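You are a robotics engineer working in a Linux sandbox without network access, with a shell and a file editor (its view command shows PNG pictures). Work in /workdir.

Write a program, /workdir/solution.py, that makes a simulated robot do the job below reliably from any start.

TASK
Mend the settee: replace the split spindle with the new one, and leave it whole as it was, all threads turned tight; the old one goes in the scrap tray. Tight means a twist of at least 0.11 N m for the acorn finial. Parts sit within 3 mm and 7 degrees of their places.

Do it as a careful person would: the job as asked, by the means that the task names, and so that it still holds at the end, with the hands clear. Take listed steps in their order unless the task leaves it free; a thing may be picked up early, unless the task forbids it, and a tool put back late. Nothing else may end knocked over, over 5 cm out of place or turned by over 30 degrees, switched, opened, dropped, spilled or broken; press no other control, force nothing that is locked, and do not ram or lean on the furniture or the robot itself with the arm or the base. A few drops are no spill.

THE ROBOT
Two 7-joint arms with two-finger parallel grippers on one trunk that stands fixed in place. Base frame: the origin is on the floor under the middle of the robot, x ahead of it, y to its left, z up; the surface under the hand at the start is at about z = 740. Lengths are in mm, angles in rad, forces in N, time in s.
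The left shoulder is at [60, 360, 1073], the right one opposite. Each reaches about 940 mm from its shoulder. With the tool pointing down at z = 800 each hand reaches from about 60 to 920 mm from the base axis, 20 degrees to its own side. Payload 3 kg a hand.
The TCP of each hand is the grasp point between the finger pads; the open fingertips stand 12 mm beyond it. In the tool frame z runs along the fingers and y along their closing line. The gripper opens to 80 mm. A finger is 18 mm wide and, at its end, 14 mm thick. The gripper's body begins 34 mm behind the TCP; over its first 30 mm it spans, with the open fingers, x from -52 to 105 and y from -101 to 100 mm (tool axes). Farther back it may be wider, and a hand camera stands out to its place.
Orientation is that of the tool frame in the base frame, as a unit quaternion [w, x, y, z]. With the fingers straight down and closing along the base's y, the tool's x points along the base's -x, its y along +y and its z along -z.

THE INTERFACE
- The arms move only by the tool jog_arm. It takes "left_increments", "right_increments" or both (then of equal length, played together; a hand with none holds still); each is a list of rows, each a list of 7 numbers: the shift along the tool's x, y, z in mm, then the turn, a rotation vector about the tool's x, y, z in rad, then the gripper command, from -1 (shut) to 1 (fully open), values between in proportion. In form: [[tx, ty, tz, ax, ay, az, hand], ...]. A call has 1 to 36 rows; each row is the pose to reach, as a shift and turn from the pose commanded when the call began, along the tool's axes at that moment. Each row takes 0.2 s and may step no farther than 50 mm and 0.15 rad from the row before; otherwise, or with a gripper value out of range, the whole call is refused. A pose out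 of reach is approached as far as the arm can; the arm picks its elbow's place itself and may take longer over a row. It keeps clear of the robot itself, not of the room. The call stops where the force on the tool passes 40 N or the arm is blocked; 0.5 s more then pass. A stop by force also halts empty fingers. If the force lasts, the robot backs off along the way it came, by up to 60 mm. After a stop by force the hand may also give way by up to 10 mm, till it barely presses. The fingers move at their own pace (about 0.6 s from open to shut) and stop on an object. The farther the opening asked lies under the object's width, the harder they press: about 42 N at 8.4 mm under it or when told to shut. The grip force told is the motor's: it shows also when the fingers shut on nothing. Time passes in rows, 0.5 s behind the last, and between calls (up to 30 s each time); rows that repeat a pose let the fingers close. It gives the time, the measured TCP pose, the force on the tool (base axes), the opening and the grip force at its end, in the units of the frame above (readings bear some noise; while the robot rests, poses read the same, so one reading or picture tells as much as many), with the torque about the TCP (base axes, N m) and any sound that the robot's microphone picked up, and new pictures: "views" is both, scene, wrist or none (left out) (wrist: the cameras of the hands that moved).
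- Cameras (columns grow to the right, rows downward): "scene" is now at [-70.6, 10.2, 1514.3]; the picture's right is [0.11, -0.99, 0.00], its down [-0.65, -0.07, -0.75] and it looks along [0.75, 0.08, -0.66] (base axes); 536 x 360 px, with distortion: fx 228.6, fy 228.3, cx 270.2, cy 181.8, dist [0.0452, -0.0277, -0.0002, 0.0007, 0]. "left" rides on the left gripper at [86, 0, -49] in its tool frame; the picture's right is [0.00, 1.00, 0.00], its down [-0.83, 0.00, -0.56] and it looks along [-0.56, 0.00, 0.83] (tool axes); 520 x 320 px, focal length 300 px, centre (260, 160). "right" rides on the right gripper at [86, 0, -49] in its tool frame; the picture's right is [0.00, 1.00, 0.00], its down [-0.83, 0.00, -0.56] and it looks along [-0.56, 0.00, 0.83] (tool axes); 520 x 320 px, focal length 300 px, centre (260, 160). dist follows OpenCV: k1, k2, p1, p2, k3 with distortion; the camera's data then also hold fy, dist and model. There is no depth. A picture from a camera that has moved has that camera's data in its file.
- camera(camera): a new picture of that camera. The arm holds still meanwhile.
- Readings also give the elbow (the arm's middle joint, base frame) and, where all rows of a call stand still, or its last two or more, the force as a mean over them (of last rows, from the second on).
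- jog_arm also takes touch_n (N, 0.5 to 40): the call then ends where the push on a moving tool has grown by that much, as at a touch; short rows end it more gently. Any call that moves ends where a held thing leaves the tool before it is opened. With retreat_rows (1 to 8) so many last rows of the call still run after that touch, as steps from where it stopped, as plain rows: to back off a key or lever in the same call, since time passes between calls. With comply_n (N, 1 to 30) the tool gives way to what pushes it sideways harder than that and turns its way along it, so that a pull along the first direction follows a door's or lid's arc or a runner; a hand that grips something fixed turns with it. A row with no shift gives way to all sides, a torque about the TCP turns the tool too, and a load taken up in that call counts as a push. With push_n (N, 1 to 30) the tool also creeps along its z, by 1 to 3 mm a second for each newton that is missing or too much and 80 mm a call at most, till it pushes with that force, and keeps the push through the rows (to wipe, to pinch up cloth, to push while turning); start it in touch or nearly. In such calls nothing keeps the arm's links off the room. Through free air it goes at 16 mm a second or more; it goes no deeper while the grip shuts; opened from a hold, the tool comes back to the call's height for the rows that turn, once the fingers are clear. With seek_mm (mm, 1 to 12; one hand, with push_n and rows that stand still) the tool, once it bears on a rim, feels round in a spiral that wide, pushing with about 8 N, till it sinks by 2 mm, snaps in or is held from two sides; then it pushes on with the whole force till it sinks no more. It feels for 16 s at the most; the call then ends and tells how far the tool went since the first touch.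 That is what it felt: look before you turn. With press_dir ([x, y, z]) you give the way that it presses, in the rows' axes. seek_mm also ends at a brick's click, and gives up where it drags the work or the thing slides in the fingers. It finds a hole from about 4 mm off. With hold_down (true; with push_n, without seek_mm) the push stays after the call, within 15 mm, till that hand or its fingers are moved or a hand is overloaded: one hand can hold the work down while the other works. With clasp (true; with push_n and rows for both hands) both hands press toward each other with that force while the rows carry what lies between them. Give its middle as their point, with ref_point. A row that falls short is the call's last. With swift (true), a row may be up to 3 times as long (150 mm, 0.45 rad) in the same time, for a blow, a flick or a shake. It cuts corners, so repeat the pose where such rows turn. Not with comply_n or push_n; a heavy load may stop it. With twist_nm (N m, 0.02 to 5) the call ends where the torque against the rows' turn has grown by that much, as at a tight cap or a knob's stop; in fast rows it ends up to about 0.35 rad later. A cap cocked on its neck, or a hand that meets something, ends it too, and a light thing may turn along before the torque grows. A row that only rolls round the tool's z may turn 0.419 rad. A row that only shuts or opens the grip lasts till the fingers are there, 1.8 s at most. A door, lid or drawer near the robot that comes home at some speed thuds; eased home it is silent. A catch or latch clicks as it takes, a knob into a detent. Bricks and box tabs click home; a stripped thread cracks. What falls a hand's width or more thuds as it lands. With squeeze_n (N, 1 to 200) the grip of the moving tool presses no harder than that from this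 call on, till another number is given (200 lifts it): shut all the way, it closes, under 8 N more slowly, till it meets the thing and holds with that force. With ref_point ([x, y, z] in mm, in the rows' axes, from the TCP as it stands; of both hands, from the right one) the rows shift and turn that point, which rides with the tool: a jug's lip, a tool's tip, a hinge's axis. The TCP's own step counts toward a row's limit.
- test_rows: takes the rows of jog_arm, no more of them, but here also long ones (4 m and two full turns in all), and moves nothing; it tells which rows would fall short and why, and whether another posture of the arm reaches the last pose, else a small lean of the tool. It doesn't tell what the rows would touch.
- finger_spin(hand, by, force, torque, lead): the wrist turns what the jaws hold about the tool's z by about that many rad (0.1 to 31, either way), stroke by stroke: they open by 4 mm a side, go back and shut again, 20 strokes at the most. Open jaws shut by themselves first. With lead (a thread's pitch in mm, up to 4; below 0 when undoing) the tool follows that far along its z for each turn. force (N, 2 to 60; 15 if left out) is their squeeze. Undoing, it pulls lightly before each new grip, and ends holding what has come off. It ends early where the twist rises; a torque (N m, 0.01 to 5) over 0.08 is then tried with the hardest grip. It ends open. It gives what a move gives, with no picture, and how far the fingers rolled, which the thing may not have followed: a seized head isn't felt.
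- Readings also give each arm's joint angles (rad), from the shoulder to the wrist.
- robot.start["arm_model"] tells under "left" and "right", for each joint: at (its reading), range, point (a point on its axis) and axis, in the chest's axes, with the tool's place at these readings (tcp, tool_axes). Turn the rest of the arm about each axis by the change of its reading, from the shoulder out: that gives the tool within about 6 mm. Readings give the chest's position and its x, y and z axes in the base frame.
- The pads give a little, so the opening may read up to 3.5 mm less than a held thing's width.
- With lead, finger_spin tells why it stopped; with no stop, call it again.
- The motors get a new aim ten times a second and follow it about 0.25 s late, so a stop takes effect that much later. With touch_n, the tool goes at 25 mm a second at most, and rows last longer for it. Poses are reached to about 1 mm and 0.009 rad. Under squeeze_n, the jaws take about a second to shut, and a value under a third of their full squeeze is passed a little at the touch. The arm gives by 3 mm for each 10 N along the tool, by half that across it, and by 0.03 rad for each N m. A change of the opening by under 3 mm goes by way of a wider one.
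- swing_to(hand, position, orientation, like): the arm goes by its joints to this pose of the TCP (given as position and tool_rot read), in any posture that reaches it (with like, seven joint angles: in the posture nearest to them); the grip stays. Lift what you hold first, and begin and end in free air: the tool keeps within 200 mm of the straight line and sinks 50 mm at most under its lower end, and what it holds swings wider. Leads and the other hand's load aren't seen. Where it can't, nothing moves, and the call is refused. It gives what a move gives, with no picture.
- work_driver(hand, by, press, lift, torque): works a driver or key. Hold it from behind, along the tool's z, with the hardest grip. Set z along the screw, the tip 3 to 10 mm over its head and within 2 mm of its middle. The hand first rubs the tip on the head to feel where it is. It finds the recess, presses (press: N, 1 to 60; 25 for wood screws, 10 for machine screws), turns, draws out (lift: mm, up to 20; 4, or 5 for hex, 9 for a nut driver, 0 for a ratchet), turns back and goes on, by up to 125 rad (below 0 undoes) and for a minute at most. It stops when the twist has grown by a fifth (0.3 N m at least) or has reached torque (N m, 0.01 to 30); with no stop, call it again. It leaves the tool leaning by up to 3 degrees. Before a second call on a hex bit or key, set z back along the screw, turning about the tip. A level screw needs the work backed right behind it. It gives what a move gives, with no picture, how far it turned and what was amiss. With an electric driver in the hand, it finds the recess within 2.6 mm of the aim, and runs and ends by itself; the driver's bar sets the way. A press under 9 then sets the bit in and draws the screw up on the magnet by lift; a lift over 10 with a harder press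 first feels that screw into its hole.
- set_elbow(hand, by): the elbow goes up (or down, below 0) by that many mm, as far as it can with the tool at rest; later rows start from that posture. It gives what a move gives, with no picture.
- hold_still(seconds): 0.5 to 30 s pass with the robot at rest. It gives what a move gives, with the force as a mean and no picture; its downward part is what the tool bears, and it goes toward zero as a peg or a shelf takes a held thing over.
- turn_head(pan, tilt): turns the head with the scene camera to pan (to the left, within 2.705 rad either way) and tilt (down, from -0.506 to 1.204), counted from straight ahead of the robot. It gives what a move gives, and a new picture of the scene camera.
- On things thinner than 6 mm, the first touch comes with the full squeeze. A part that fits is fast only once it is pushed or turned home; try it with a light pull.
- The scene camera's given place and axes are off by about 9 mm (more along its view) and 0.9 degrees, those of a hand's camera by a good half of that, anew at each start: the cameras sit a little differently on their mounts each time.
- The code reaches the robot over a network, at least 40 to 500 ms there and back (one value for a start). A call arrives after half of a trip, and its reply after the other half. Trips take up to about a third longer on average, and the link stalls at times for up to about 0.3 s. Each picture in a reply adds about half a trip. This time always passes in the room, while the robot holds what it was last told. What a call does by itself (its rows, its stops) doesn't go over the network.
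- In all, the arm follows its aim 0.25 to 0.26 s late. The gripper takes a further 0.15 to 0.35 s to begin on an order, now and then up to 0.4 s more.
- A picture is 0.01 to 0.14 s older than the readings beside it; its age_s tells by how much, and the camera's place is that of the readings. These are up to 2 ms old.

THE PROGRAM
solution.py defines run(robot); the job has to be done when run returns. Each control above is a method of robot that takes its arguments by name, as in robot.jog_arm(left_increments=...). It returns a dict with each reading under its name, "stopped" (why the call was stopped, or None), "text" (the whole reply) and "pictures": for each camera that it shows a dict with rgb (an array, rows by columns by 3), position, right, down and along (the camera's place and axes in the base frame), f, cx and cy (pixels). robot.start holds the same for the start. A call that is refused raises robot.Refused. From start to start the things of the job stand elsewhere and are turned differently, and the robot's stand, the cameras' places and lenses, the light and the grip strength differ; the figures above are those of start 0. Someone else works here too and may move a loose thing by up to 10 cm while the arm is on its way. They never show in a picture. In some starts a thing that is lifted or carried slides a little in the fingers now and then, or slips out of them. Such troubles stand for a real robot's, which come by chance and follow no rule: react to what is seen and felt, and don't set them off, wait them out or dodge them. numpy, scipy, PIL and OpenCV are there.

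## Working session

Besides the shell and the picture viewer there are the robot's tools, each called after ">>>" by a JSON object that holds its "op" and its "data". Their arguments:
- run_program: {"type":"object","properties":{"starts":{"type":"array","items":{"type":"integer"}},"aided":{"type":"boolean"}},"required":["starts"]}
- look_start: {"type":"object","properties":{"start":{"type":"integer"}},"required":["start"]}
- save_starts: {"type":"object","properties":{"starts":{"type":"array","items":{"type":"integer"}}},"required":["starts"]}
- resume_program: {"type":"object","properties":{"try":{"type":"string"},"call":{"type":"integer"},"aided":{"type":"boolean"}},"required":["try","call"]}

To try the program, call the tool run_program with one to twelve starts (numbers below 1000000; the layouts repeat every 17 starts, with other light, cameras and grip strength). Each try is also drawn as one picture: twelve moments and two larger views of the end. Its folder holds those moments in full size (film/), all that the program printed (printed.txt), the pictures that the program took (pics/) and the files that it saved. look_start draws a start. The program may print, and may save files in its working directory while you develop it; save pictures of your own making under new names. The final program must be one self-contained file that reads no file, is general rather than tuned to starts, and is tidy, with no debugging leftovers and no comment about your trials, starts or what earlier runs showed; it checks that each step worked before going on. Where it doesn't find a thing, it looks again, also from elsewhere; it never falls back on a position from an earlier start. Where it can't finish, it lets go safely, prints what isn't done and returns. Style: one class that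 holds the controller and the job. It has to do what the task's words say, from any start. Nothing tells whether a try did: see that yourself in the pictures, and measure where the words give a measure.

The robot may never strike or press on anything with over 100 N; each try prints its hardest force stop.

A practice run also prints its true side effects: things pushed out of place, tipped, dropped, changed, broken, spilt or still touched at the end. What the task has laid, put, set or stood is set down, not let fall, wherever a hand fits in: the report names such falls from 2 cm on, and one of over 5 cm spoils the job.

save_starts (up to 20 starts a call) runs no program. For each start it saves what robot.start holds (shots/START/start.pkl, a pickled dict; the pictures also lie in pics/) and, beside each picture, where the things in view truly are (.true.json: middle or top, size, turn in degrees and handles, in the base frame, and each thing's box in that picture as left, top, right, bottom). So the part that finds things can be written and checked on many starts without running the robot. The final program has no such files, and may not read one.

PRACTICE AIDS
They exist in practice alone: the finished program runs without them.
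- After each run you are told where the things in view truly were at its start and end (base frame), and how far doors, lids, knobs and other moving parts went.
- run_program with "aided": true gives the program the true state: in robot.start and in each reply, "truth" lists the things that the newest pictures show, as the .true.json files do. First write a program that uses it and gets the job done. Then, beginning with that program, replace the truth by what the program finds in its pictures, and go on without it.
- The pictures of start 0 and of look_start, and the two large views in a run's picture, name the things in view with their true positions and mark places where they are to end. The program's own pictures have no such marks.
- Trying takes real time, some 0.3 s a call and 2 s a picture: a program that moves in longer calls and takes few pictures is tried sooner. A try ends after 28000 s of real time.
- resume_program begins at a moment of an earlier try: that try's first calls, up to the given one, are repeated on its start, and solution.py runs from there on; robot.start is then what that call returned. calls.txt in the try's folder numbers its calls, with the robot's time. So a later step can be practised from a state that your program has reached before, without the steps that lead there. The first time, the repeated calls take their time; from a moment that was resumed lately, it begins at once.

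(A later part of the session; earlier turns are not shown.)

```bash
cd /workdir && wc -l src/*.py dev/*.py && cat b.sh && cat src/a_head.py src/b_geom.py src/c_model.py
```

```text
   19 src/a_head.py
   73 src/b_geom.py
   99 src/c_model.py
  228 src/d_vision.py
   86 src/e_arm.py
  309 src/f_control.py
  142 src/g_find.py
  191 src/h_handle.py
  205 src/i_steps.py
   84 dev/base.py
   60 dev/dbg.py
   20 dev/e1.py
   27 dev/e10.py
    7 dev/e11.py
   17 dev/e12.py
   13 dev/e13.py
   16 dev/e2.py
    9 dev/e3.py
   20 dev/e4.py
   12 dev/e5.py
   29 dev/e6.py
   14 dev/e7.py
   14 dev/e8.py
   16 dev/e9.py
    5 dev/head.py
   38 dev/kin.py
    8 dev/r_steps.py
    7 dev/r_survey.py
   30 dev/survey.py
   28 dev/x1.py
   22 dev/x2.py
   23 dev/x3.py
 1871 total
#!/bin/bash
# b.sh runner [python assignments]
cd /workdir; r=$1; shift
{ cat src/*.py dev/dbg.py dev/$r.py; echo "RESUME=None;FIRST=0;LAST=99"; for a in "$@"; do echo "$a"; done; } > solution.py
python3 -c "import solution" && date
"""Mend the settee: swap its split arm spindle for the new one.

One finial is eased and the other taken off.  That frees the arm rest to be lifted off the
split spindle and swung aside on its post, with the bobbin and the crest rail left in place.
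The spindles are swapped, and the same steps are then taken backwards.

Parts are located by fitting a 3-D model of them to the colour edges in the hand cameras'
pictures; the same fit calibrates those cameras.  Lengths are in mm and angles in rad.
"""
from collections import Counter, namedtuple
from functools import lru_cache, partial
from itertools import chain, permutations

import cv2
import numpy as np
from numpy.linalg import inv, norm
from scipy import ndimage
from scipy.spatial.transform import Rotation

# ---------------------------------------------------------------------------- geometry

UP = np.array([0.0, 0.0, 1.0])


def unit(v):
    v = np.asarray(v, float)
    return v / norm(v, axis=-1, keepdims=True)


def wrap(angle):
    return (angle + np.pi) % (2 * np.pi) - np.pi


def heading_of(v):
    return np.arctan2(v[1], v[0])


def turn(x=0.0, y=0.0, z=0.0):
    """The rotation matrix of a rotation vector."""
    return cv2.Rodrigues(np.array([x, y, z], float))[0]


def frame(position=(0, 0, 0), R=np.eye(3)):
    T = np.eye(4)
    T[:3, :3], T[:3, 3] = R, position
    return T


def nudge(six):
    """The pose change given by a shift and a rotation vector."""
    return frame(six[:3], turn(*six[3:]))


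def change(start, end):
    """The shift and rotation vector that lead from one pose to another, in the first's axes."""
    T = inv(start) @ end
    return np.concatenate([T[:3, 3], Rotation.from_matrix(T[:3, :3]).as_rotvec()])


def apply(T, points):
    return np.asarray(points, float) @ T[:3, :3].T + T[:3, 3]


def raised(T, height):
    return frame(T[:3, 3] + height * UP, T[:3, :3])


def backed(T, distance):
    """A tool pose drawn back along its fingers."""
    return T @ frame(-distance * UP)


def tool_at(position, heading, lean=0.0):
    """A tool pose with the fingers down, leant so that they point towards the heading."""
    return frame(position, turn(z=heading) @ turn(y=np.pi - lean))


def lattice(*axes):
    return np.array(np.meshgrid(*axes, indexing="ij"), float).reshape(len(axes), -1).T


def places_around(centre, span, step):
    """Points on a level square grid."""
    offsets = np.arange(-span, span + 0.1, step)
    return centre + lattice(offsets, offsets, [0])


def ring(radius, height=0.0, count=12):
    a = np.arange(count) * 2 * np.pi / count
    return np.column_stack([radius * np.cos(a), radius * np.sin(a), np.full(count, height)])


# ---------------------------------------------------------------------------- the parts

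Shape = namedtuple("Shape", "rings low high rounding holds")
Piece = namedtuple("Piece", "name shape paint pose")
BLUE, PLAIN, WARM, HIDDEN = 1, 0, -1, 9     # the first three: the sign of blue minus red


def lathe(*profile):
    """A turned shape, from (height, radius) pairs."""
    z, r = np.array(profile, float).T
    rings = np.array([ring(radius, height, 24) for height, radius in profile])
    return Shape(rings, rings.min((0, 1)), rings.max((0, 1)), r.max(),
                 lambda P: np.hypot(P[..., 0], P[..., 1]) <= np.interp(P[..., 2], z, r))


def plank(x, y, z, cut=0.0):
    """A box over three ranges, with its upright corners cut off by so much."""
    (x0, x1), (y0, y1) = sorted(x), sorted(y)
    corners = [(x0, y0), (x1, y0), (x1, y1), (x0, y1)]
    if cut:
        corners = [(x0 + cut, y0), (x1 - cut, y0), (x1, y0 + cut), (x1, y1 - cut),
                   (x1 - cut, y1), (x0 + cut, y1), (x0, y1 - cut), (x0, y0 + cut)]
    rings = np.array([[(*corner, height) for corner in corners] for height in z], float)
    return Shape(rings, rings.min((0, 1)), rings.max((0, 1)), cut,
                 lambda P: np.minimum(P[..., 0] - x0, x1 - P[..., 0])
                 + np.minimum(P[..., 1] - y0, y1 - P[..., 1]) >= cut)


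def parts(shape, paint, places=((0, 0, 0),), R=np.eye(3)):
    return [(shape, paint, frame(place, R)) for place in places]


def spindle(paint):
    body = lathe((-23, 7.5), (-19.2, 7.5), (-15.8, 6), (-6, 9.5), (6, 9.5), (15.8, 6),
                 (19.2, 7.5), (23, 7.5))
    return (parts(body, paint) + parts(lathe((-34, 2.6), (-32.5, 4), (-23, 4)), WARM)
            + parts(lathe((23, 4), (32.5, 4), (34, 2.6)), WARM))


# The settee's origin lies under the middle of its seat; x runs to its right, y to its back.
SIDES = {"left": -1, "right": 1}
SEAT_TOP, TENON, PITCH = 84, 11, 1.25
LEG = lathe((0, 6), (40, 10.7), (51, 7.4), (57.5, 9.7), (68, 9.7))
STUB = lathe((0, 8.3), (3.6, 8.3), (7, 6.4), (14, 10.6), (21.5, 11), (39, 6.4), (42.5, 8.4),
             (46, 8.4))
ROD = lathe((0, 5.9), (4, 5.9), (8, 4.8), (39, 7.9), (69, 7.9), (100, 4.8), (104, 5.9), (108, 5.9))
BOBBIN = lathe((0, 9), (3.7, 9), (7.5, 6.9), (18.4, 9.9), (31.6, 9.9), (42.5, 6.9), (46.3, 9),
               (50, 9))
FINIAL = lathe((-20, 10.5), (-16, 10.5), (-12.4, 8.6), (-7.5, 14), (4.3, 14), (15, 3))
PARTS = {
    "settee": parts(plank((-122, 122), (-56, 56), (68, SEAT_TOP)), BLUE)
    + parts(LEG, BLUE, lattice([-100, 100], [-42, 42], [0]))
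    + parts(lathe((-42, 3.9), (42, 3.9)), BLUE, lattice([-100, 100], [0], [36]), turn(x=np.pi / 2))
    + parts(lathe((-100, 3.9), (100, 3.9)), BLUE, [(0, 0, 36)], turn(y=np.pi / 2))
    + parts(ROD, BLUE, lattice([-63, -21, 21, 63], [40], [SEAT_TOP]))
    + parts(STUB, BLUE, lattice([-105, 105], [40], [SEAT_TOP]))
    + parts(lathe((130, 4), (222, 4)), PLAIN, lattice([-105, 105], [40], [0])),
    "crest rail": parts(plank((-127, 127), (-11, 11), (-11, 11)), BLUE),
    "split spindle": spindle(PLAIN),
    "new spindle": spindle(BLUE),
    "scrap tray": parts(plank((-65, 65), (-2, 2), (0, 26)), HIDDEN, lattice([0], [-48, 48], [0]))
    + parts(plank((-2, 2), (-50, 50), (0, 26)), HIDDEN, lattice([-63, 63], [0], [0])),
}
SEATS = {"crest rail": frame((0, 40, 203))}     # where each part sits on the whole settee
for word, sign in SIDES.items():
    for kind, made_of, y, z in (
            ("spindle", spindle(BLUE), -40, 107),
            ("arm rest", parts(plank((-13, 13), (-96, 16), (-6, 6), 7), BLUE), 40, 136),
            ("bobbin", parts(BOBBIN, WARM), 40, 142),
            ("finial", parts(FINIAL, WARM), 40, 234)):
        PARTS[f"{word} {kind}"] = made_of
        SEATS[f"{word} {kind}"] = frame((105 * sign, y, z))

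# Marks are groups of (cue, weight, points): what a thing's pictures should show, and where.
SETTEE_MARKS = (
    ("blue", 1.0, np.vstack([lattice([-100, -35, 35, 100], [-40, 25], [80]),
                             lattice([-110, -55, 0, 55, 110], [40], [203]),
                             lattice([-63, -21, 21, 63], [40], [140]),
                             lattice([-105, 105], [-35, 10], [136])])),
    ("yellow", 0.8, lattice([-105, 105], [40], [167, 230])),
    ("blue", -0.5, np.vstack([lattice([-150, 150], [-40, 40], [76]),
                              lattice([-70, 70], [-85, 85], [76])])))
TRAY_RIM = np.vstack([lattice(np.linspace(-50, 50, 6), [-45, 45], [18]),
                      lattice([-60, 60], np.linspace(-35, 35, 5), [18])])
TRAY_MARKS = (("dark", 1.0, TRAY_RIM), ("dark", -0.5, TRAY_RIM[::2] * (1.4, 1.5, 0)),
              ("dark", -0.4, lattice([-25, 25], [-10, 10], [4])))
SPOT_MARKS = (("bare", 1.0, np.vstack([ring(12, count=4), ring(35, count=10), ring(60, count=16)])),)
SPINDLE_CORE = np.vstack([lattice([0], [0], [-20, -11, 11, 20]), ring(6, count=4)])
SPINDLE_HALO = np.vstack([ring(17, -15, 6), ring(17, 15, 6), lattice([0], [0], [-42, 42])])
SPINDLE_TIPS = lattice([0], [0], [-31, -27, 27, 31])
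NEW_MARKS = (("blue", 1.0, SPINDLE_CORE), ("blue", -0.7, SPINDLE_HALO), ("wood", 0.3, SPINDLE_TIPS))
SPLIT_MARKS = (("wood", 1.0, SPINDLE_TIPS), ("wood", -0.7, SPINDLE_HALO),
               ("blue", -0.5, SPINDLE_CORE), ("dark", 0.3, SPINDLE_CORE))
FINIAL_MARKS = (("yellow", 1.0, np.vstack([ring(8, -18, 4), ring(11, -2, 6), [(0, 0, 11)]])),
                ("yellow", -0.7, np.vstack([ring(20, -2, 8), ring(13, 14, 4), ring(6, -26, 3)])))
MARKS = {"new spindle": NEW_MARKS, "split spindle": SPLIT_MARKS,
         "left finial": FINIAL_MARKS, "right finial": FINIAL_MARKS}
```

```bash
cd /workdir && cat src/d_vision.py src/e_arm.py
```

```text
# ---------------------------------------------------------------------------- pictures

View = namedtuple("View", "camera rgb tone cues pose focal centre dist blinds")


def colour_cues(rgb):
    """Maps, from 0 to 1, of what is blue, yellow, bare wood, a thin dark line or plain table."""
    rgb = cv2.GaussianBlur(rgb, (0, 0), 0.7) + 8
    greyish = np.ptp(rgb, axis=2) < 0.3 * rgb.max(2)
    cast = np.median(unit(rgb[greyish]), axis=0) if greyish.any() else np.ones(3)
    red, green, blue = np.moveaxis(rgb / cast, 2, 0)
    chroma = (blue - red) / (blue + red)
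    light = rgb.mean(2)
    shade = 1 - light / cv2.morphologyEx(light, cv2.MORPH_CLOSE, np.ones((17, 17)))
    cues = {"blue": (chroma - 0.07) / 0.09,
            "yellow": np.minimum(-chroma - 0.25, (green - blue) / (green + blue) - 0.17) / 0.1,
            "wood": (-chroma - 0.08) / 0.12,
            "dark": shade / 0.5,
            "bare": 2 - np.max([np.abs(chroma) / 0.06, shade / 0.12,
                                np.abs(np.log(light / np.median(light))) / 0.45], axis=0)}
    return {name: np.clip(cue, 0, 1).astype(np.float32) for name, cue in cues.items()}


def make_view(camera, picture, blinds=()):
    """A picture with its camera's data; blinds are pieces that block the sight."""
    rgb = picture["rgb"].astype(np.float32)
    axes = np.column_stack([picture["right"], picture["down"], picture["along"]])
    return View(camera, rgb, rgb[..., 2] - rgb[..., 0], colour_cues(rgb),
                frame(picture["position"], Rotation.from_matrix(axes).as_matrix()),
                np.array([picture["f"], picture.get("fy", picture["f"])]),
                np.array([picture["cx"], picture["cy"]]) - 0.5,
                np.array(picture.get("dist", np.zeros(5)), float), list(blinds))


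def project(view, points):
    """The pixels of points; those behind the camera fall far outside the picture."""
    local = (np.asarray(points, float) - view.pose[:3, 3]) @ view.pose[:3, :3]
    flat = local[..., :2] / np.maximum(local[..., 2:], 1e-3)
    if view.dist.any():
        r2 = np.minimum((flat ** 2).sum(-1, keepdims=True), 2.5)
        flat = flat * (1 + view.dist[0] * r2 + view.dist[1] * r2 ** 2 + view.dist[4] * r2 ** 3)
    return flat * view.focal + view.centre


def rays(view, pixels):
    """The directions in which pixels look."""
    flat = (np.asarray(pixels, float).reshape(-1, 2) - view.centre) / view.focal
    if view.dist.any():
        flat = cv2.undistortPoints(flat[:, None], np.eye(3), view.dist)[:, 0]
    return np.column_stack([flat, np.ones(len(flat))]) @ view.pose[:3, :3].T


def in_picture(view, pixels, border=0):
    rows, columns = view.tone.shape
    return ((pixels >= border) & (pixels <= np.array([columns, rows]) - 1 - border)).all(-1)


def sample(image, pixels):
    return ndimage.map_coordinates(image, [pixels[..., 1], pixels[..., 0]], order=1, mode="nearest")


def first_hits(eye, ways, pieces):
    """For each ray, the number of the piece that it meets first (or -1), and how far along."""
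    which, depth = np.full(len(ways), -1), np.full(len(ways), np.inf)
    for number, piece in enumerate(pieces):
        R = piece.pose[:3, :3]
        local = ways @ R + 1e-12
        start = np.broadcast_to((eye - piece.pose[:3, 3]) @ R, local.shape)
        a, b = (piece.shape.low - start) / local, (piece.shape.high - start) / local
        enter, leave = np.minimum(a, b).max(1), np.maximum(a, b).min(1)
        near = np.flatnonzero((enter < leave) & (enter > 0) & (enter < depth))
        along = enter[near, None] + (leave - enter)[near, None] * np.linspace(0, 1, 20)
        inside = piece.shape.holds(start[near, None] + along[..., None] * local[near, None])
        met = np.where(inside, along, np.inf).min(1)
        nearer = met < depth[near]
        which[near[nearer]], depth[near[nearer]] = number, met[nearer]
    return which, depth


def vertices(pieces):
    return np.vstack([apply(piece.pose, piece.shape.rings.reshape(-1, 3)) for piece in pieces])


def covered(view, pieces):
    """A mask of the pixels that the pieces and the view's blinds cover, with a small margin."""
    mask = np.zeros(view.tone.shape, np.uint8)
    for piece in list(pieces) + view.blinds:
        corners = vertices([piece])
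        if ((corners - view.pose[:3, 3]) @ view.pose[:3, 2]).min() > 1:
            hull = cv2.convexHull(np.clip(project(view, corners), -9e3, 9e3).astype(np.int32))
            cv2.fillConvexPoly(mask, hull, 1)
    return cv2.dilate(mask, np.ones((9, 9))) > 0


def sweep(views, marks, places, turns, known=()):
    """The best score of the marks at each place, and the turn that gives it.

    Pixels covered by the known pieces have no say.
    """
    sums = np.zeros((2, len(marks), len(turns), len(places)), np.float32)
    for view in views:
        free = np.pad(~covered(view, known), 1)
        for m, (cue, _, points) in enumerate(marks):
            maps = np.array([np.pad(view.cues[cue], 1) * free, free])
            for t, R in enumerate(turns):
                pixels = project(view, places + (points @ R.T)[:, None]) + 1.5
                column, row = np.clip(pixels, 0, np.array(free.shape[::-1]) - 1).astype(int).T
                sums[:, m, t] += maps[:, row, column].mean(2)
    scores = np.tensordot([weight for _, weight, _ in marks], sums[0] / (sums[1] + 0.3), 1)
    return scores.max(0), np.array(turns)[scores.argmax(0)]


def peaks(views, marks, places, turns, known=(), count=1):
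    """The best scores of a sweep, well apart from each other, each with its pose."""
    scores, best_turns = sweep(views, marks, places, turns, known)
    found = []
    for _ in range(count):
        k = scores.argmax()
        found.append((scores[k], frame(places[k], best_turns[k])))
        scores[norm(places - places[k], axis=1) < 50] = -np.inf
    return found


def rim_edges(piece, eye):
    """The mesh edges that lie on a piece's outline, as pairs of vertex numbers."""
    rings = piece.shape.rings
    eye = (eye - piece.pose[:3, 3]) @ piece.pose[:3, :3]
    normals = np.cross(np.roll(rings, -1, 1)[:-1] - rings[:-1], rings[1:] - rings[:-1])
    faces = np.vstack([eye[2] < rings[:1, :, 2], ((eye - rings[:-1]) * normals).sum(-1) > 0,
                       eye[2] > rings[-1:, :, 2]])
    number = np.arange(rings[..., 0].size).reshape(rings.shape[:2])
    around = faces[:-1] != faces[1:]
    upward = (faces != np.roll(faces, 1, 1))[1:-1]
    return np.vstack([np.column_stack([number[around], np.roll(number, -1, 1)[around]]),
                      np.column_stack([number[:-1][upward], number[1:][upward]])])


def outline(view, pieces, spacing=2.5):
    """Points on the model's visible colour edges.

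    Each has its mesh edge, its share along that, its pixel, the outward normal there,
    the number of its piece, and the sign of the step in tone from outside to inside.
    """
    eye = view.pose[:3, 3]
    starts = np.cumsum([0] + [piece.shape.rings[..., 0].size for piece in pieces])
    found = [rim_edges(piece, eye) + start for piece, start in zip(pieces, starts)]
    edges = np.vstack(found)
    owner = np.repeat(np.arange(len(pieces)), [len(part) for part in found])
    corners = vertices(pieces)
    span = np.diff(project(view, corners[edges]), axis=1)[:, 0]
    total = np.cumsum(np.minimum(norm(span, axis=1), 900))
    marks = np.arange(spacing / 2, total[-1], spacing)
    k = np.searchsorted(total, marks)
    share = ((total[k] - marks) / np.diff(total, prepend=0)[k])[:, None]
    pixels = project(view, corners[edges[k, 0]] * share + corners[edges[k, 1]] * (1 - share))
    keep = in_picture(view, pixels, 4)
    k, share, pixels = k[keep], share[keep], pixels[keep]
    normals = unit(span[k]) @ [[0, 1], [-1, 0]]
    beside = pixels + np.array([-3.0, -0.8, 0.8, 3.0])[:, None, None] * normals
    scene = list(pieces) + view.blinds
    hits = first_hits(eye, rays(view, beside), scene)[0].reshape(4, -1)
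    flip = hits[1] != owner[k]
    normals[flip], hits[:, flip] = -normals[flip], hits[::-1, flip]
    paint = np.array([piece.paint for piece in scene] + [PLAIN])[hits]
    keep = ((hits[1] == owner[k]) & (paint[1] != paint[2]) & (paint != HIDDEN).all(0)
            & (paint[0] == paint[1]) & (paint[2] == paint[3]))
    return (edges[k][keep], share[keep], pixels[keep], normals[keep], owner[k][keep],
            np.sign(paint[1] - paint[2])[keep])


def edge_offsets(view, pixels, normals, signs, reach):
    """How far out along each normal the expected step in tone lies, and how strong it is."""
    steps = np.arange(-reach - 3, reach + 3.1, 0.5)
    line = pixels[:, None] + steps[:, None] * normals[:, None]
    across = (normals @ [[0, 1], [-1, 0]])[:, None]
    tone = sum(sample(view.tone, line + side * across) for side in (-1, 0, 1)) / 3
    slope = -2 * signs[:, None] * ndimage.gaussian_filter1d(tone, 1.6, axis=1, order=1)
    merit = slope * np.exp(-0.5 * (steps / reach) ** 2)
    k = merit[:, 6:-6].argmax(1) + 6
    before, peak, after = (slope[np.arange(len(k)), k + side] for side in (-1, 0, 1))
    nudge = np.clip(0.5 * (before - after) / np.minimum(before - 2 * peak + after, -1e-6), -1, 1)
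    real = peak + 0.05 * np.abs(peak) >= np.maximum(before, after)
    return steps[k] + 0.5 * nudge, np.where(real, peak, 0)


Fit = namedtuple("Fit", "x found expected")


def fit_model(build, spread, reaches):
    """Find the numbers x, each within about its spread of 0, for which the model matches.

    build(x) gives the pieces and the views.  The result counts, for each name of a piece,
    the outline points that were expected and those that were found.
    """
    def misfits(x):
        pieces, views = build(x)
        corners, out = vertices(pieces), []
        for view, (edges, share, normals, seen) in zip(views, matches):
            points = corners[edges[:, 0]] * share + corners[edges[:, 1]] * (1 - share)
            out.append(((project(view, points) - seen) * normals).sum(1))
        return np.concatenate(out)

    x = np.zeros(len(spread))
    for reach in reaches:
        (pieces, views), matches, strengths, names = build(x), [], [], []
        for view in views:
            edges, share, pixels, normals, owner, signs = outline(view, pieces)
            offset, strength = edge_offsets(view, pixels, normals, signs, reach)
            matches.append((edges, share, normals, pixels + offset[:, None] * normals))
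            strengths.extend(strength)
            names.extend(pieces[number].name for number in owner)
        trust = np.clip((np.array(strengths) - 2.5) / 8, 0, 1)
        for _ in range(3):
            miss = misfits(x)
            slopes = np.column_stack([misfits(x + 0.01 * step) - miss
                                      for step in np.diag(spread)]) / 0.01
            weight = trust / (1 + (miss / (0.3 * reach)) ** 2) / (0.5 * reach) ** 2
            x = x - spread * np.linalg.solve((slopes.T * weight) @ slopes + np.eye(len(x)),
                                             slopes.T @ (weight * miss) + x / spread)
    good = (np.array(strengths) > 3.5) & (np.abs(misfits(x)) < 1.5)
    return Fit(x, Counter(name for name, found in zip(names, good) if found), Counter(names))


def match(fit, *names):
    """The share of the named things' outline that was found."""
    return sum(fit.found[name] for name in names) / (sum(fit.expected[name] for name in names) + 5)


# ---------------------------------------------------------------------------- the arms

HANDS = ("left", "right")
CAMERA_AT, CAMERA_DIP = np.array([86.0, 0.0, -49.0]), 0.9725    # the dip with the fingers down
PALM = np.vstack([lattice([-14, 14], np.linspace(-89, 89, 11), [-48, -70, -91], [14]),
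                  lattice([-39], [-6, 6], [-52, -72], [13]),
                  np.column_stack([ring(78, -130), np.full(12, 25)]),
                  [(90, 0, -58, 24), (55, 0, -65, 20), (0, 0, -135, 50), (0, 0, -210, 55)]])
FINGER = np.array([(-3, 7, 5, 7), (3, 7, 5, 7), (0, 9, -6, 10), (0, 12, -17, 12), (0, 14, -28, 13)])
HAND_BULK = lathe((-300, 120), (12, 120))


def hand_balls(opening):
    """Balls (x, y, z, radius) that cover a hand, in its tool frame."""
    finger = FINGER + (0, opening / 2, 0, 0)
    return np.vstack([PALM, finger, finger * (1, -1, 1, 1)])


def balls_of(pieces):
    """Balls that cover turned pieces."""
    return np.array([(*apply(piece.pose, (0, 0, z)), r) for piece in pieces
                     for r, _, z in piece.shape.rings[:, 0]]).reshape(-1, 4)


def gaps(centres, radii, pieces):
    """How far each ball stays from the nearest piece."""
    nearest = np.full(centres.shape[:-1], np.inf)
    for piece in pieces:
        low, high, rounding = piece.shape.low, piece.shape.high, piece.shape.rounding
        out = np.abs(apply(inv(piece.pose), centres) - (low + high) / 2) - (high - low) / 2
        aside = norm(np.maximum(out[..., :2] + rounding, 0), axis=-1) - rounding
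        nearest = np.minimum(nearest, np.hypot(np.maximum(aside, 0), np.maximum(out[..., 2], 0)))
    return nearest - radii


def viewpoint(target, distance, heading, dip):
    """The tool pose whose camera looks at a point along a heading, so far below the horizon."""
    along = turn(z=heading) @ (np.cos(dip), 0, -np.sin(dip))
    return tool_at(target - distance * along, heading, CAMERA_DIP - dip) @ frame(-CAMERA_AT)


def rolls(angle, lead, grip):
    """Rows that roll the tool about its z and go along it by the lead with each turn."""
    return [[0, 0, lead * a / (2 * np.pi), 0, 0, a, grip]
            for a in np.linspace(0, angle, int(abs(angle) / 0.415) + 2)[1:]]


def forward(model, q):
    """Joint points, joint axes and tool poses for a batch of joint angles (chest frame)."""
    R, t = np.tile(np.eye(3), (len(q), 1, 1)), np.zeros((len(q), 3))
    points, axes = [], []
    for j, (point, axis) in enumerate(zip(np.array(model["point"]), unit(model["axis"]))):
        points.append(R @ point + t)
        axes.append(R @ axis)
        R = R @ Rotation.from_rotvec(np.outer(q[:, j] - model["at"][j], axis)).as_matrix()
        t = points[-1] - R @ point
    tools = np.tile(np.eye(4), (len(q), 1, 1))
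    tools[:, :3, :3], tools[:, :3, 3] = R @ np.array(model["tool_axes"]).T, R @ model["tcp"] + t
    return np.stack(points, 1), np.stack(axes, 1), tools


def inverse(model, poses):
    """Elbow-up joint angles for a batch of tool poses (chest frame), and their ease.

    The ease is the angle left to the nearest limit or singular posture; -1 out of reach.
    """
    low, high = np.array(model["range"]).T
    bearing = heading_of((poses[:, :3, 3] - model["point"][0]).T)
    heading = heading_of(poses[:, :2, 1].T) - np.pi / 2
    sense, middle = np.sign(model["axis"][0][2]), (low[6] + high[6]) / 2
    q = np.tile([0.0, 0.2, 0.0, 1.7, 0.0, 1.2, 0.0], (len(poses), 1))
    q[:, 0], q[:, 6] = bearing * sense, middle + wrap((bearing - heading) * sense - middle)
    for step in range(36):
        points, axes, tools = forward(model, q)
        twist = Rotation.from_matrix(poses[:, :3, :3] @ tools[:, :3, :3].transpose(0, 2, 1))
        error = np.hstack([(poses - tools)[:, :3, 3] / 400, twist.as_rotvec()])
        J = np.concatenate([np.cross(axes, tools[:, None, :3, 3] - points) / 400, axes], 2)
        solver = J @ inv(J.transpose(0, 2, 1) @ J + 1e-3 * np.eye(6))
        pull = -q * [0.0, 0.0, 0.5, 0.0, 0.08, 0.0, 0.0] * (step < 28)
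        move = pull + np.einsum("nji,ni->nj", solver, error - np.einsum("nji,nj->ni", J, pull))
        q = np.clip(q + np.clip(move, -0.3, 0.3), low + 0.05, high - 0.05)
    low[3], high[3], low[5] = 0.5, 2.88, 0.12
    ease = np.minimum(q - low, high - q).min(1)
    return q, np.where(norm(error, axis=1) < 3e-3, ease, -1)
```

```bash
cd /workdir && cat src/f_control.py
```

```text
# ---------------------------------------------------------------------------- the job

TABLE = 740.0
HOMES = {hand: tool_at((400, -500 * sign, 1160), 0.85 * sign) for hand, sign in SIDES.items()}
HOVER = 60          # the hand waits this far from a grasp while it takes its last look
CLUTTER = 40        # the height allowed for things on the table that are not in the model
BERTH = 28          # the room kept around everything while travelling
REACH = 775         # from the shoulder, with the fingers straight down over a finial
WOUND = 2.55        # the wrist rolls this far to either side in a stroke
TIGHT = 0.125       # N m, with a margin over the twist that the finials need
COMPASS = np.arange(16) * np.pi / 8
SWUNG = 0.9         # the arm rest stands aside by this angle

# Spreads: how far a thing may be from where it is thought to be (shifts, then turns).
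SLID = (6, 6, 0, 0, 0, 0.04)
RISEN = (0, 0, 3, 0, 0, 0)
MOUNT = (4, 4, 4, 0.01, 0.01, 0.01)


class Mender:
    """The controller of both arms, a model of the things on the table, and the job."""

    def __init__(self, robot):
        self.robot, self.now = robot, robot.start
        self.arms = robot.start["arm_model"]
        self.aims = {hand: self.tool(hand) for hand in HANDS}
        self.grips = {hand: 1.0 for hand in HANDS}
        self.hand = "right"         # the one that is at work; the other stays at home
        self.table = TABLE
        self.poses = {f"{camera} camera": np.eye(4) for camera in ("scene", *HANDS)}
        self.parents = {}           # for each known thing: "settee", a hand, or None for the table
        self.sign = 0               # the side of the split spindle
        self.arm_rest = self.bobbin = self.finial = self.far_finial = self.socket = None
        self.first_place = None     # where the settee belongs

    # ------------------------------------------------------------------------ moving

    def call(self, control, **arguments):
        self.now = getattr(self.robot, control)(**arguments)
        return self.now["stopped"]

    def tool(self, hand):
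        w, x, y, z = self.now[f"{hand}_tool_rot"]
        return frame(self.now[f"{hand}_position"], Rotation.from_quat([x, y, z, w]).as_matrix())

    def opening(self, hand):
        return self.now[f"{hand}_opening"]

    def chest(self):
        return frame(self.now["chest position"], np.transpose(self.now["chest axes"]))

    def from_shoulder(self, hand, point):
        return point - apply(self.chest(), self.arms[hand]["point"][0])

    def solve(self, hand, poses):
        return inverse(self.arms[hand], inv(self.chest()) @ np.reshape(poses, (-1, 4, 4)))

    def play(self, rows, **options):
        """Run rows of the working hand; False if they were stopped or fell short."""
        hand = self.hand
        stopped = self.call("jog_arm", **{f"{hand}_increments": np.array(rows).tolist()}, **options)
        arrived = not stopped and "out of reach" not in self.now["text"]
        self.aims[hand] = self.aims[hand] @ nudge(rows[-1][:6]) if arrived else self.tool(hand)
        self.grips[hand] = rows[-1][6]
        return arrived

    def glide(self, *poses, step=30, **options):
        """Move the tool in straight lines through the poses; False if it was stopped."""
        path = [self.aims[self.hand]]
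        for pose in poses:
            start, move = path[-1], change(path[-1], pose)
            count = int(max(norm(move[:3]), norm(move[3:]) * 250) / step) + 1
            path += [start @ nudge(move * k / count) for k in range(1, count + 1)]
        return all(self.play([[*change(self.aims[self.hand], pose), self.grips[self.hand]]
                              for pose in path[first:first + 36]], **options)
                   for first in range(1, len(path), 36))

    def settle(self, pose):
        """Move to a pose, and work off what the arm falls short by."""
        for _ in range(4):
            if not self.glide(pose, step=15):
                raise RuntimeError("the hand was stopped on its way")
            error = change(pose, self.tool(self.hand))
            if norm(error[:3]) < 0.6 and norm(error[3:]) < 0.006:
                return
            self.aims[self.hand] = pose @ nudge(0.6 * error)

    def grip(self, opening):
        self.play([[0, 0, 0, 0, 0, 0, opening / 40 - 1]])

    def wrist(self):
        """How far the wrist is rolled about the tool's z, from the middle of its range."""
        model = self.arms[self.hand]
        sense = np.sign(np.dot(model["axis"][6], model["tool_axes"][2]))
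        return sense * (self.now[f"{self.hand}_joint angles"][6] - np.mean(model["range"][6]))

    def roll(self, angle, lead=PITCH, **options):
        """Turn the shut fingers clockwise, following a thread; False if that was stopped."""
        return self.play(rolls(angle, lead, -1), **options)

    def regrip(self, wrist):
        """Loosen the fingers round a finial, wind the wrist to an angle, and shut them again."""
        rows = [[0, 0, 0, 0, 0, 0, 0]] + rolls(wrist - self.wrist(), 0, 0)
        if not self.play(rows + [[*rows[-1][:6], -1]]) or not 23 < self.opening(self.hand) < 30:
            raise RuntimeError("the fingers did not close on the finial")

    def room(self, hand, q, balls, obstacles):
        """The tool poses at some joint angles, and the gap of each ball of the hand and forearm."""
        points, _, tools = forward(self.arms[hand], q)
        points, tools = apply(self.chest(), points), self.chest() @ tools
        forearm = np.linspace(points[:, 3], points[:, 5], 5, axis=1)
        centres = balls[:, :3] @ tools[:, :3, :3].transpose(0, 2, 1) + tools[:, None, :3, 3]
        return tools, gaps(np.hstack([centres, forearm]), np.append(balls[:, 3], [65] * 5), obstacles)

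    def rate(self, hand, options, opening, without=(), clutter=0, least=1.5):
        """The cost of each option, a run of tool poses; infinite where the hand can't follow it."""
        options = np.array(options)
        count, length = options.shape[:2]
        q, ease = self.solve(hand, options)
        ease = ease.reshape(count, length).min(1)
        smooth = (np.abs(np.diff(q.reshape(count, length, 7), axis=1)) < 1.3).all((1, 2))
        able = (ease > 0.12) & smooth
        costs = np.full(count, np.inf)
        if able.any():
            gap = self.room(hand, q[np.repeat(able, length)], hand_balls(opening),
                            self.obstacles(hand, without, clutter))[1].reshape(able.sum(), -1)
            tight = (np.clip(1 - gap / (least + 20), 0, 1) ** 3).sum(1) / length
            strain = np.clip(1 - ease[able] / 0.6, 0, 1) ** 2
            costs[able] = np.where(gap.min(1) > least, tight + 3 * strain, np.inf)
        return costs

    def choose(self, options, opening, costs=0.0, hands=HANDS, **limits):
        """Put the hand to work that has the cheapest option, and give that option's number."""
        totals = np.array([self.rate(hand, options, opening, **limits) + costs
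                           + 0.2 * (hand != self.hand) for hand in hands])
        if not np.isfinite(totals).any():
            raise RuntimeError("no hand can get there")
        which, number = np.unravel_index(totals.argmin(), totals.shape)
        self.use(hands[which])
        return number

    def route(self, goal):
        """Joint angles and tool poses to swing through, clear of everything, up to a goal."""
        hand = self.hand
        held = [piece._replace(pose=inv(self.tool(hand)) @ piece.pose)
                for piece in self.pieces(self.held())]
        balls = np.vstack([hand_balls(self.opening(hand)), balls_of(held)])
        obstacles = self.obstacles(hand, self.held(), CLUTTER)
        poses = [self.tool(hand), goal]
        poses += [away(pose, distance) for pose in poses for away in (raised, backed)
                  for distance in (50, 130, 250)]
        poses += [HOMES[hand], tool_at((480, 0, 1170), 0)]
        q, ease = self.solve(hand, poses)
        if ease[1] < 0:
            raise RuntimeError("the place is out of reach")
        q[0] = self.now[f"{hand}_joint angles"]
        needs = np.full(len(q), float(BERTH))
        needs[:2] = np.minimum(self.room(hand, q[:2], balls, obstacles)[1].min(1) - 2, BERTH)

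        @lru_cache(None)
        def clear(a, b):
            way = np.linspace(q[a], q[b], int(np.abs(q[a] - q[b]).max() / 0.05) + 8)
            tools, gap = self.room(hand, way, balls, obstacles)
            path = tools[:, :3, 3]
            need = np.minimum(needs[a] + 0.08 * norm(path - path[0], axis=1),
                              needs[b] + 0.08 * norm(path - path[-1], axis=1))
            bulge = norm(path - np.linspace(path[0], path[-1], len(path)), axis=1).max()
            return ((gap.min(1) >= np.minimum(need, BERTH)).all() and bulge < 180
                    and path[:, 2].min() > path[[0, -1], 2].min() - 35)

        stops = [k for k in range(2, len(q)) if ease[k] > 0.1]
        for count in range(4):
            ways = [(0, *between, 1) for between in permutations(stops, count)]
            for way in sorted(ways, key=lambda way: norm(np.diff(q[list(way)], axis=0), axis=1).sum()):
                if all(clear(a, b) for a, b in zip(way, way[1:])):
                    return [(q[k], poses[k]) for k in way[1:]]
        raise RuntimeError("there is no free way for the arm")

    def go(self, goal):
        """Travel to a pose in free air."""
        if (np.abs(change(self.tool(self.hand), goal)) < (1, 1, 1, 0.01, 0.01, 0.01)).all():
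            return
        for q, pose in self.route(goal):
            x, y, z, w = Rotation.from_matrix(pose[:3, :3]).as_quat().tolist()
            stopped = self.call("swing_to", hand=self.hand, position=pose[:3, 3].tolist(),
                                orientation=[w, x, y, z], like=q.tolist())
            self.aims[self.hand] = self.tool(self.hand)
            if stopped:
                raise RuntimeError(stopped)

    def use(self, hand):
        if hand != self.hand:
            self.go(HOMES[self.hand])
            self.hand = hand

    # ------------------------------------------------------------------------ the model

    def base_of(self, parent, poses):
        return self.tool(parent) if parent in HANDS else poses.get(parent, np.eye(4))

    def where(self, name, poses=None):
        poses = poses or self.poses
        return self.base_of(self.parents[name], poses) @ poses[name]

    def note(self, name, pose, parent=None):
        """Record a thing's pose (base frame), and what it moves with."""
        self.poses[name], self.parents[name] = inv(self.base_of(parent, self.poses)) @ pose, parent

    def held(self):
        return [name for name, parent in self.parents.items() if parent == self.hand]

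    def fitted(self):
        return ["settee"] + [name for name, parent in self.parents.items() if parent == "settee"]

    def pieces(self, names, poses=None):
        places = {name: self.where(name, poses) for name in names}
        return [Piece(name, shape, paint, place @ offset) for name, place in places.items()
                for shape, paint, offset in PARTS[name]]

    def others(self, names, poses=None):
        return self.pieces([name for name in self.parents if name not in names], poses)

    def obstacles(self, hand, without=(), clutter=0):
        """The known things, the table, the other hand, and the unknown room around the work."""
        wide, tall = (-3000, 3000), (0, self.table + 255)
        blocks = [plank(wide, wide, (0, self.table + clutter) if self.parents else tall)]
        if self.parents:
            corners = vertices(self.others([]))
            low, high = corners.min(0), corners.max(0)
            blocks += [plank((high[0] + 75, 3000), wide, tall), plank(wide, (high[1] + 170, 3000), tall),
                       plank(wide, (-3000, low[1] - 220), tall)]
        other = self.tool(HANDS[hand == "left"])
        return (self.others(without) + [Piece("room", block, HIDDEN, np.eye(4)) for block in blocks]
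                + [Piece("hand", HAND_BULK, HIDDEN, other if hand == self.hand else HOMES[self.hand])])

    # ------------------------------------------------------------------------ looking

    def picture(self, camera=None):
        camera = camera or self.hand
        picture, blinds = self.robot.camera(camera=camera)["pictures"][camera], []
        if camera in HANDS:
            half = self.opening(camera) / 2
            blinds = [Piece("finger", plank((-12, 12), (side * (half - 2), side * (half + 32)), (-45, 14)),
                            HIDDEN, self.tool(camera)) for side in (-1, 1)]
        return make_view(f"{camera} camera", picture, blinds)

    def look(self, target, distance, heading, dip):
        """A picture of a point, from as near to the wished viewpoint as the hand gets."""
        tweaks = lattice([0, 0.3, 0.7], [0, -0.4, 0.4, -0.9, 0.9, -1.5, 1.5], [0, -0.2, 0.25, 0.55])
        poses = [viewpoint(target, distance * (1 + far), heading + aside, min(dip + down, 1.5))
                 for far, aside, down in tweaks]
        eyes = np.array([apply(pose, CAMERA_AT) for pose in poses])
        hidden = first_hits(eyes, target - eyes, self.others(self.held()))[1] < 0.8
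        costs = np.abs(tweaks) @ (2, 1, 2) + 1.5 * hidden
        self.go(poses[self.choose([[pose] for pose in poses], self.opening(self.hand), costs,
                                  [self.hand], without=self.held(), clutter=CLUTTER, least=BERTH)])
        view = self.picture()
        return view._replace(blinds=view.blinds + [piece._replace(paint=HIDDEN)
                                                   for piece in self.pieces(self.held())])

    def look_around(self, target, distance, *angles):
        """Pictures from (heading, dip) pairs, the headings counted from the arm's own bearing."""
        bearing = heading_of(self.from_shoulder(self.hand, target))
        return [self.look(target, distance, bearing + aside, dip) for aside, dip in angles]

    def mounted(self, views, poses=None):
        return [view._replace(pose=view.pose @ (poses or self.poses)[view.camera]) for view in views]

    def refit(self, views, spreads, reaches=(14, 7, 4, 2)):
        """Correct the poses of things, or the mounts of cameras, by some views."""
        table = np.array(list(spreads.values()), float)
        absent = [name for name in self.held() if name not in spreads]

        def corrected(x):
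            moves, poses = np.zeros_like(table), dict(self.poses)
            moves[table > 0] = x
            for name, move in zip(spreads, moves):
                T = poses[name]
                poses[name] = frame(T[:3, 3] + move[:3], turn(*move[3:]) @ T[:3, :3])
            return poses

        def build(x):
            poses = corrected(x)
            return self.others(absent, poses), self.mounted(views, poses)

        fit = fit_model(build, table[table > 0], reaches)
        self.poses = corrected(fit.x)
        return fit

    def search(self, views, marks, places, turns, without, count=1):
        return peaks(self.mounted(views), marks, places, turns,
                     self.others([*without, *self.held()]), count)

    def table_places(self, step, height=0.0):
        places = places_around(np.array([600, 0, self.table + height]), 520, step)
        return places[np.abs(places[:, 0] - 600) < 340]

    def overviews(self):
        """Fresh pictures of the whole table, then of its parts from other places."""
        for hand in sorted(HANDS, key=lambda hand: hand != self.hand):
            if not self.held():
                self.use(hand)
                self.go(HOMES[hand])
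        yield [self.picture(camera) for camera in ("scene", *HANDS)]
        for x, y in ((700, 0), (600, -250), (600, 250), (420, 0)):
            if not self.held():
                self.use("left" if y > 0 else "right")
            yield self.look_around(np.array([x, y, self.table]), 480, (-0.5, 1.1), (0.5, 1.3))
```

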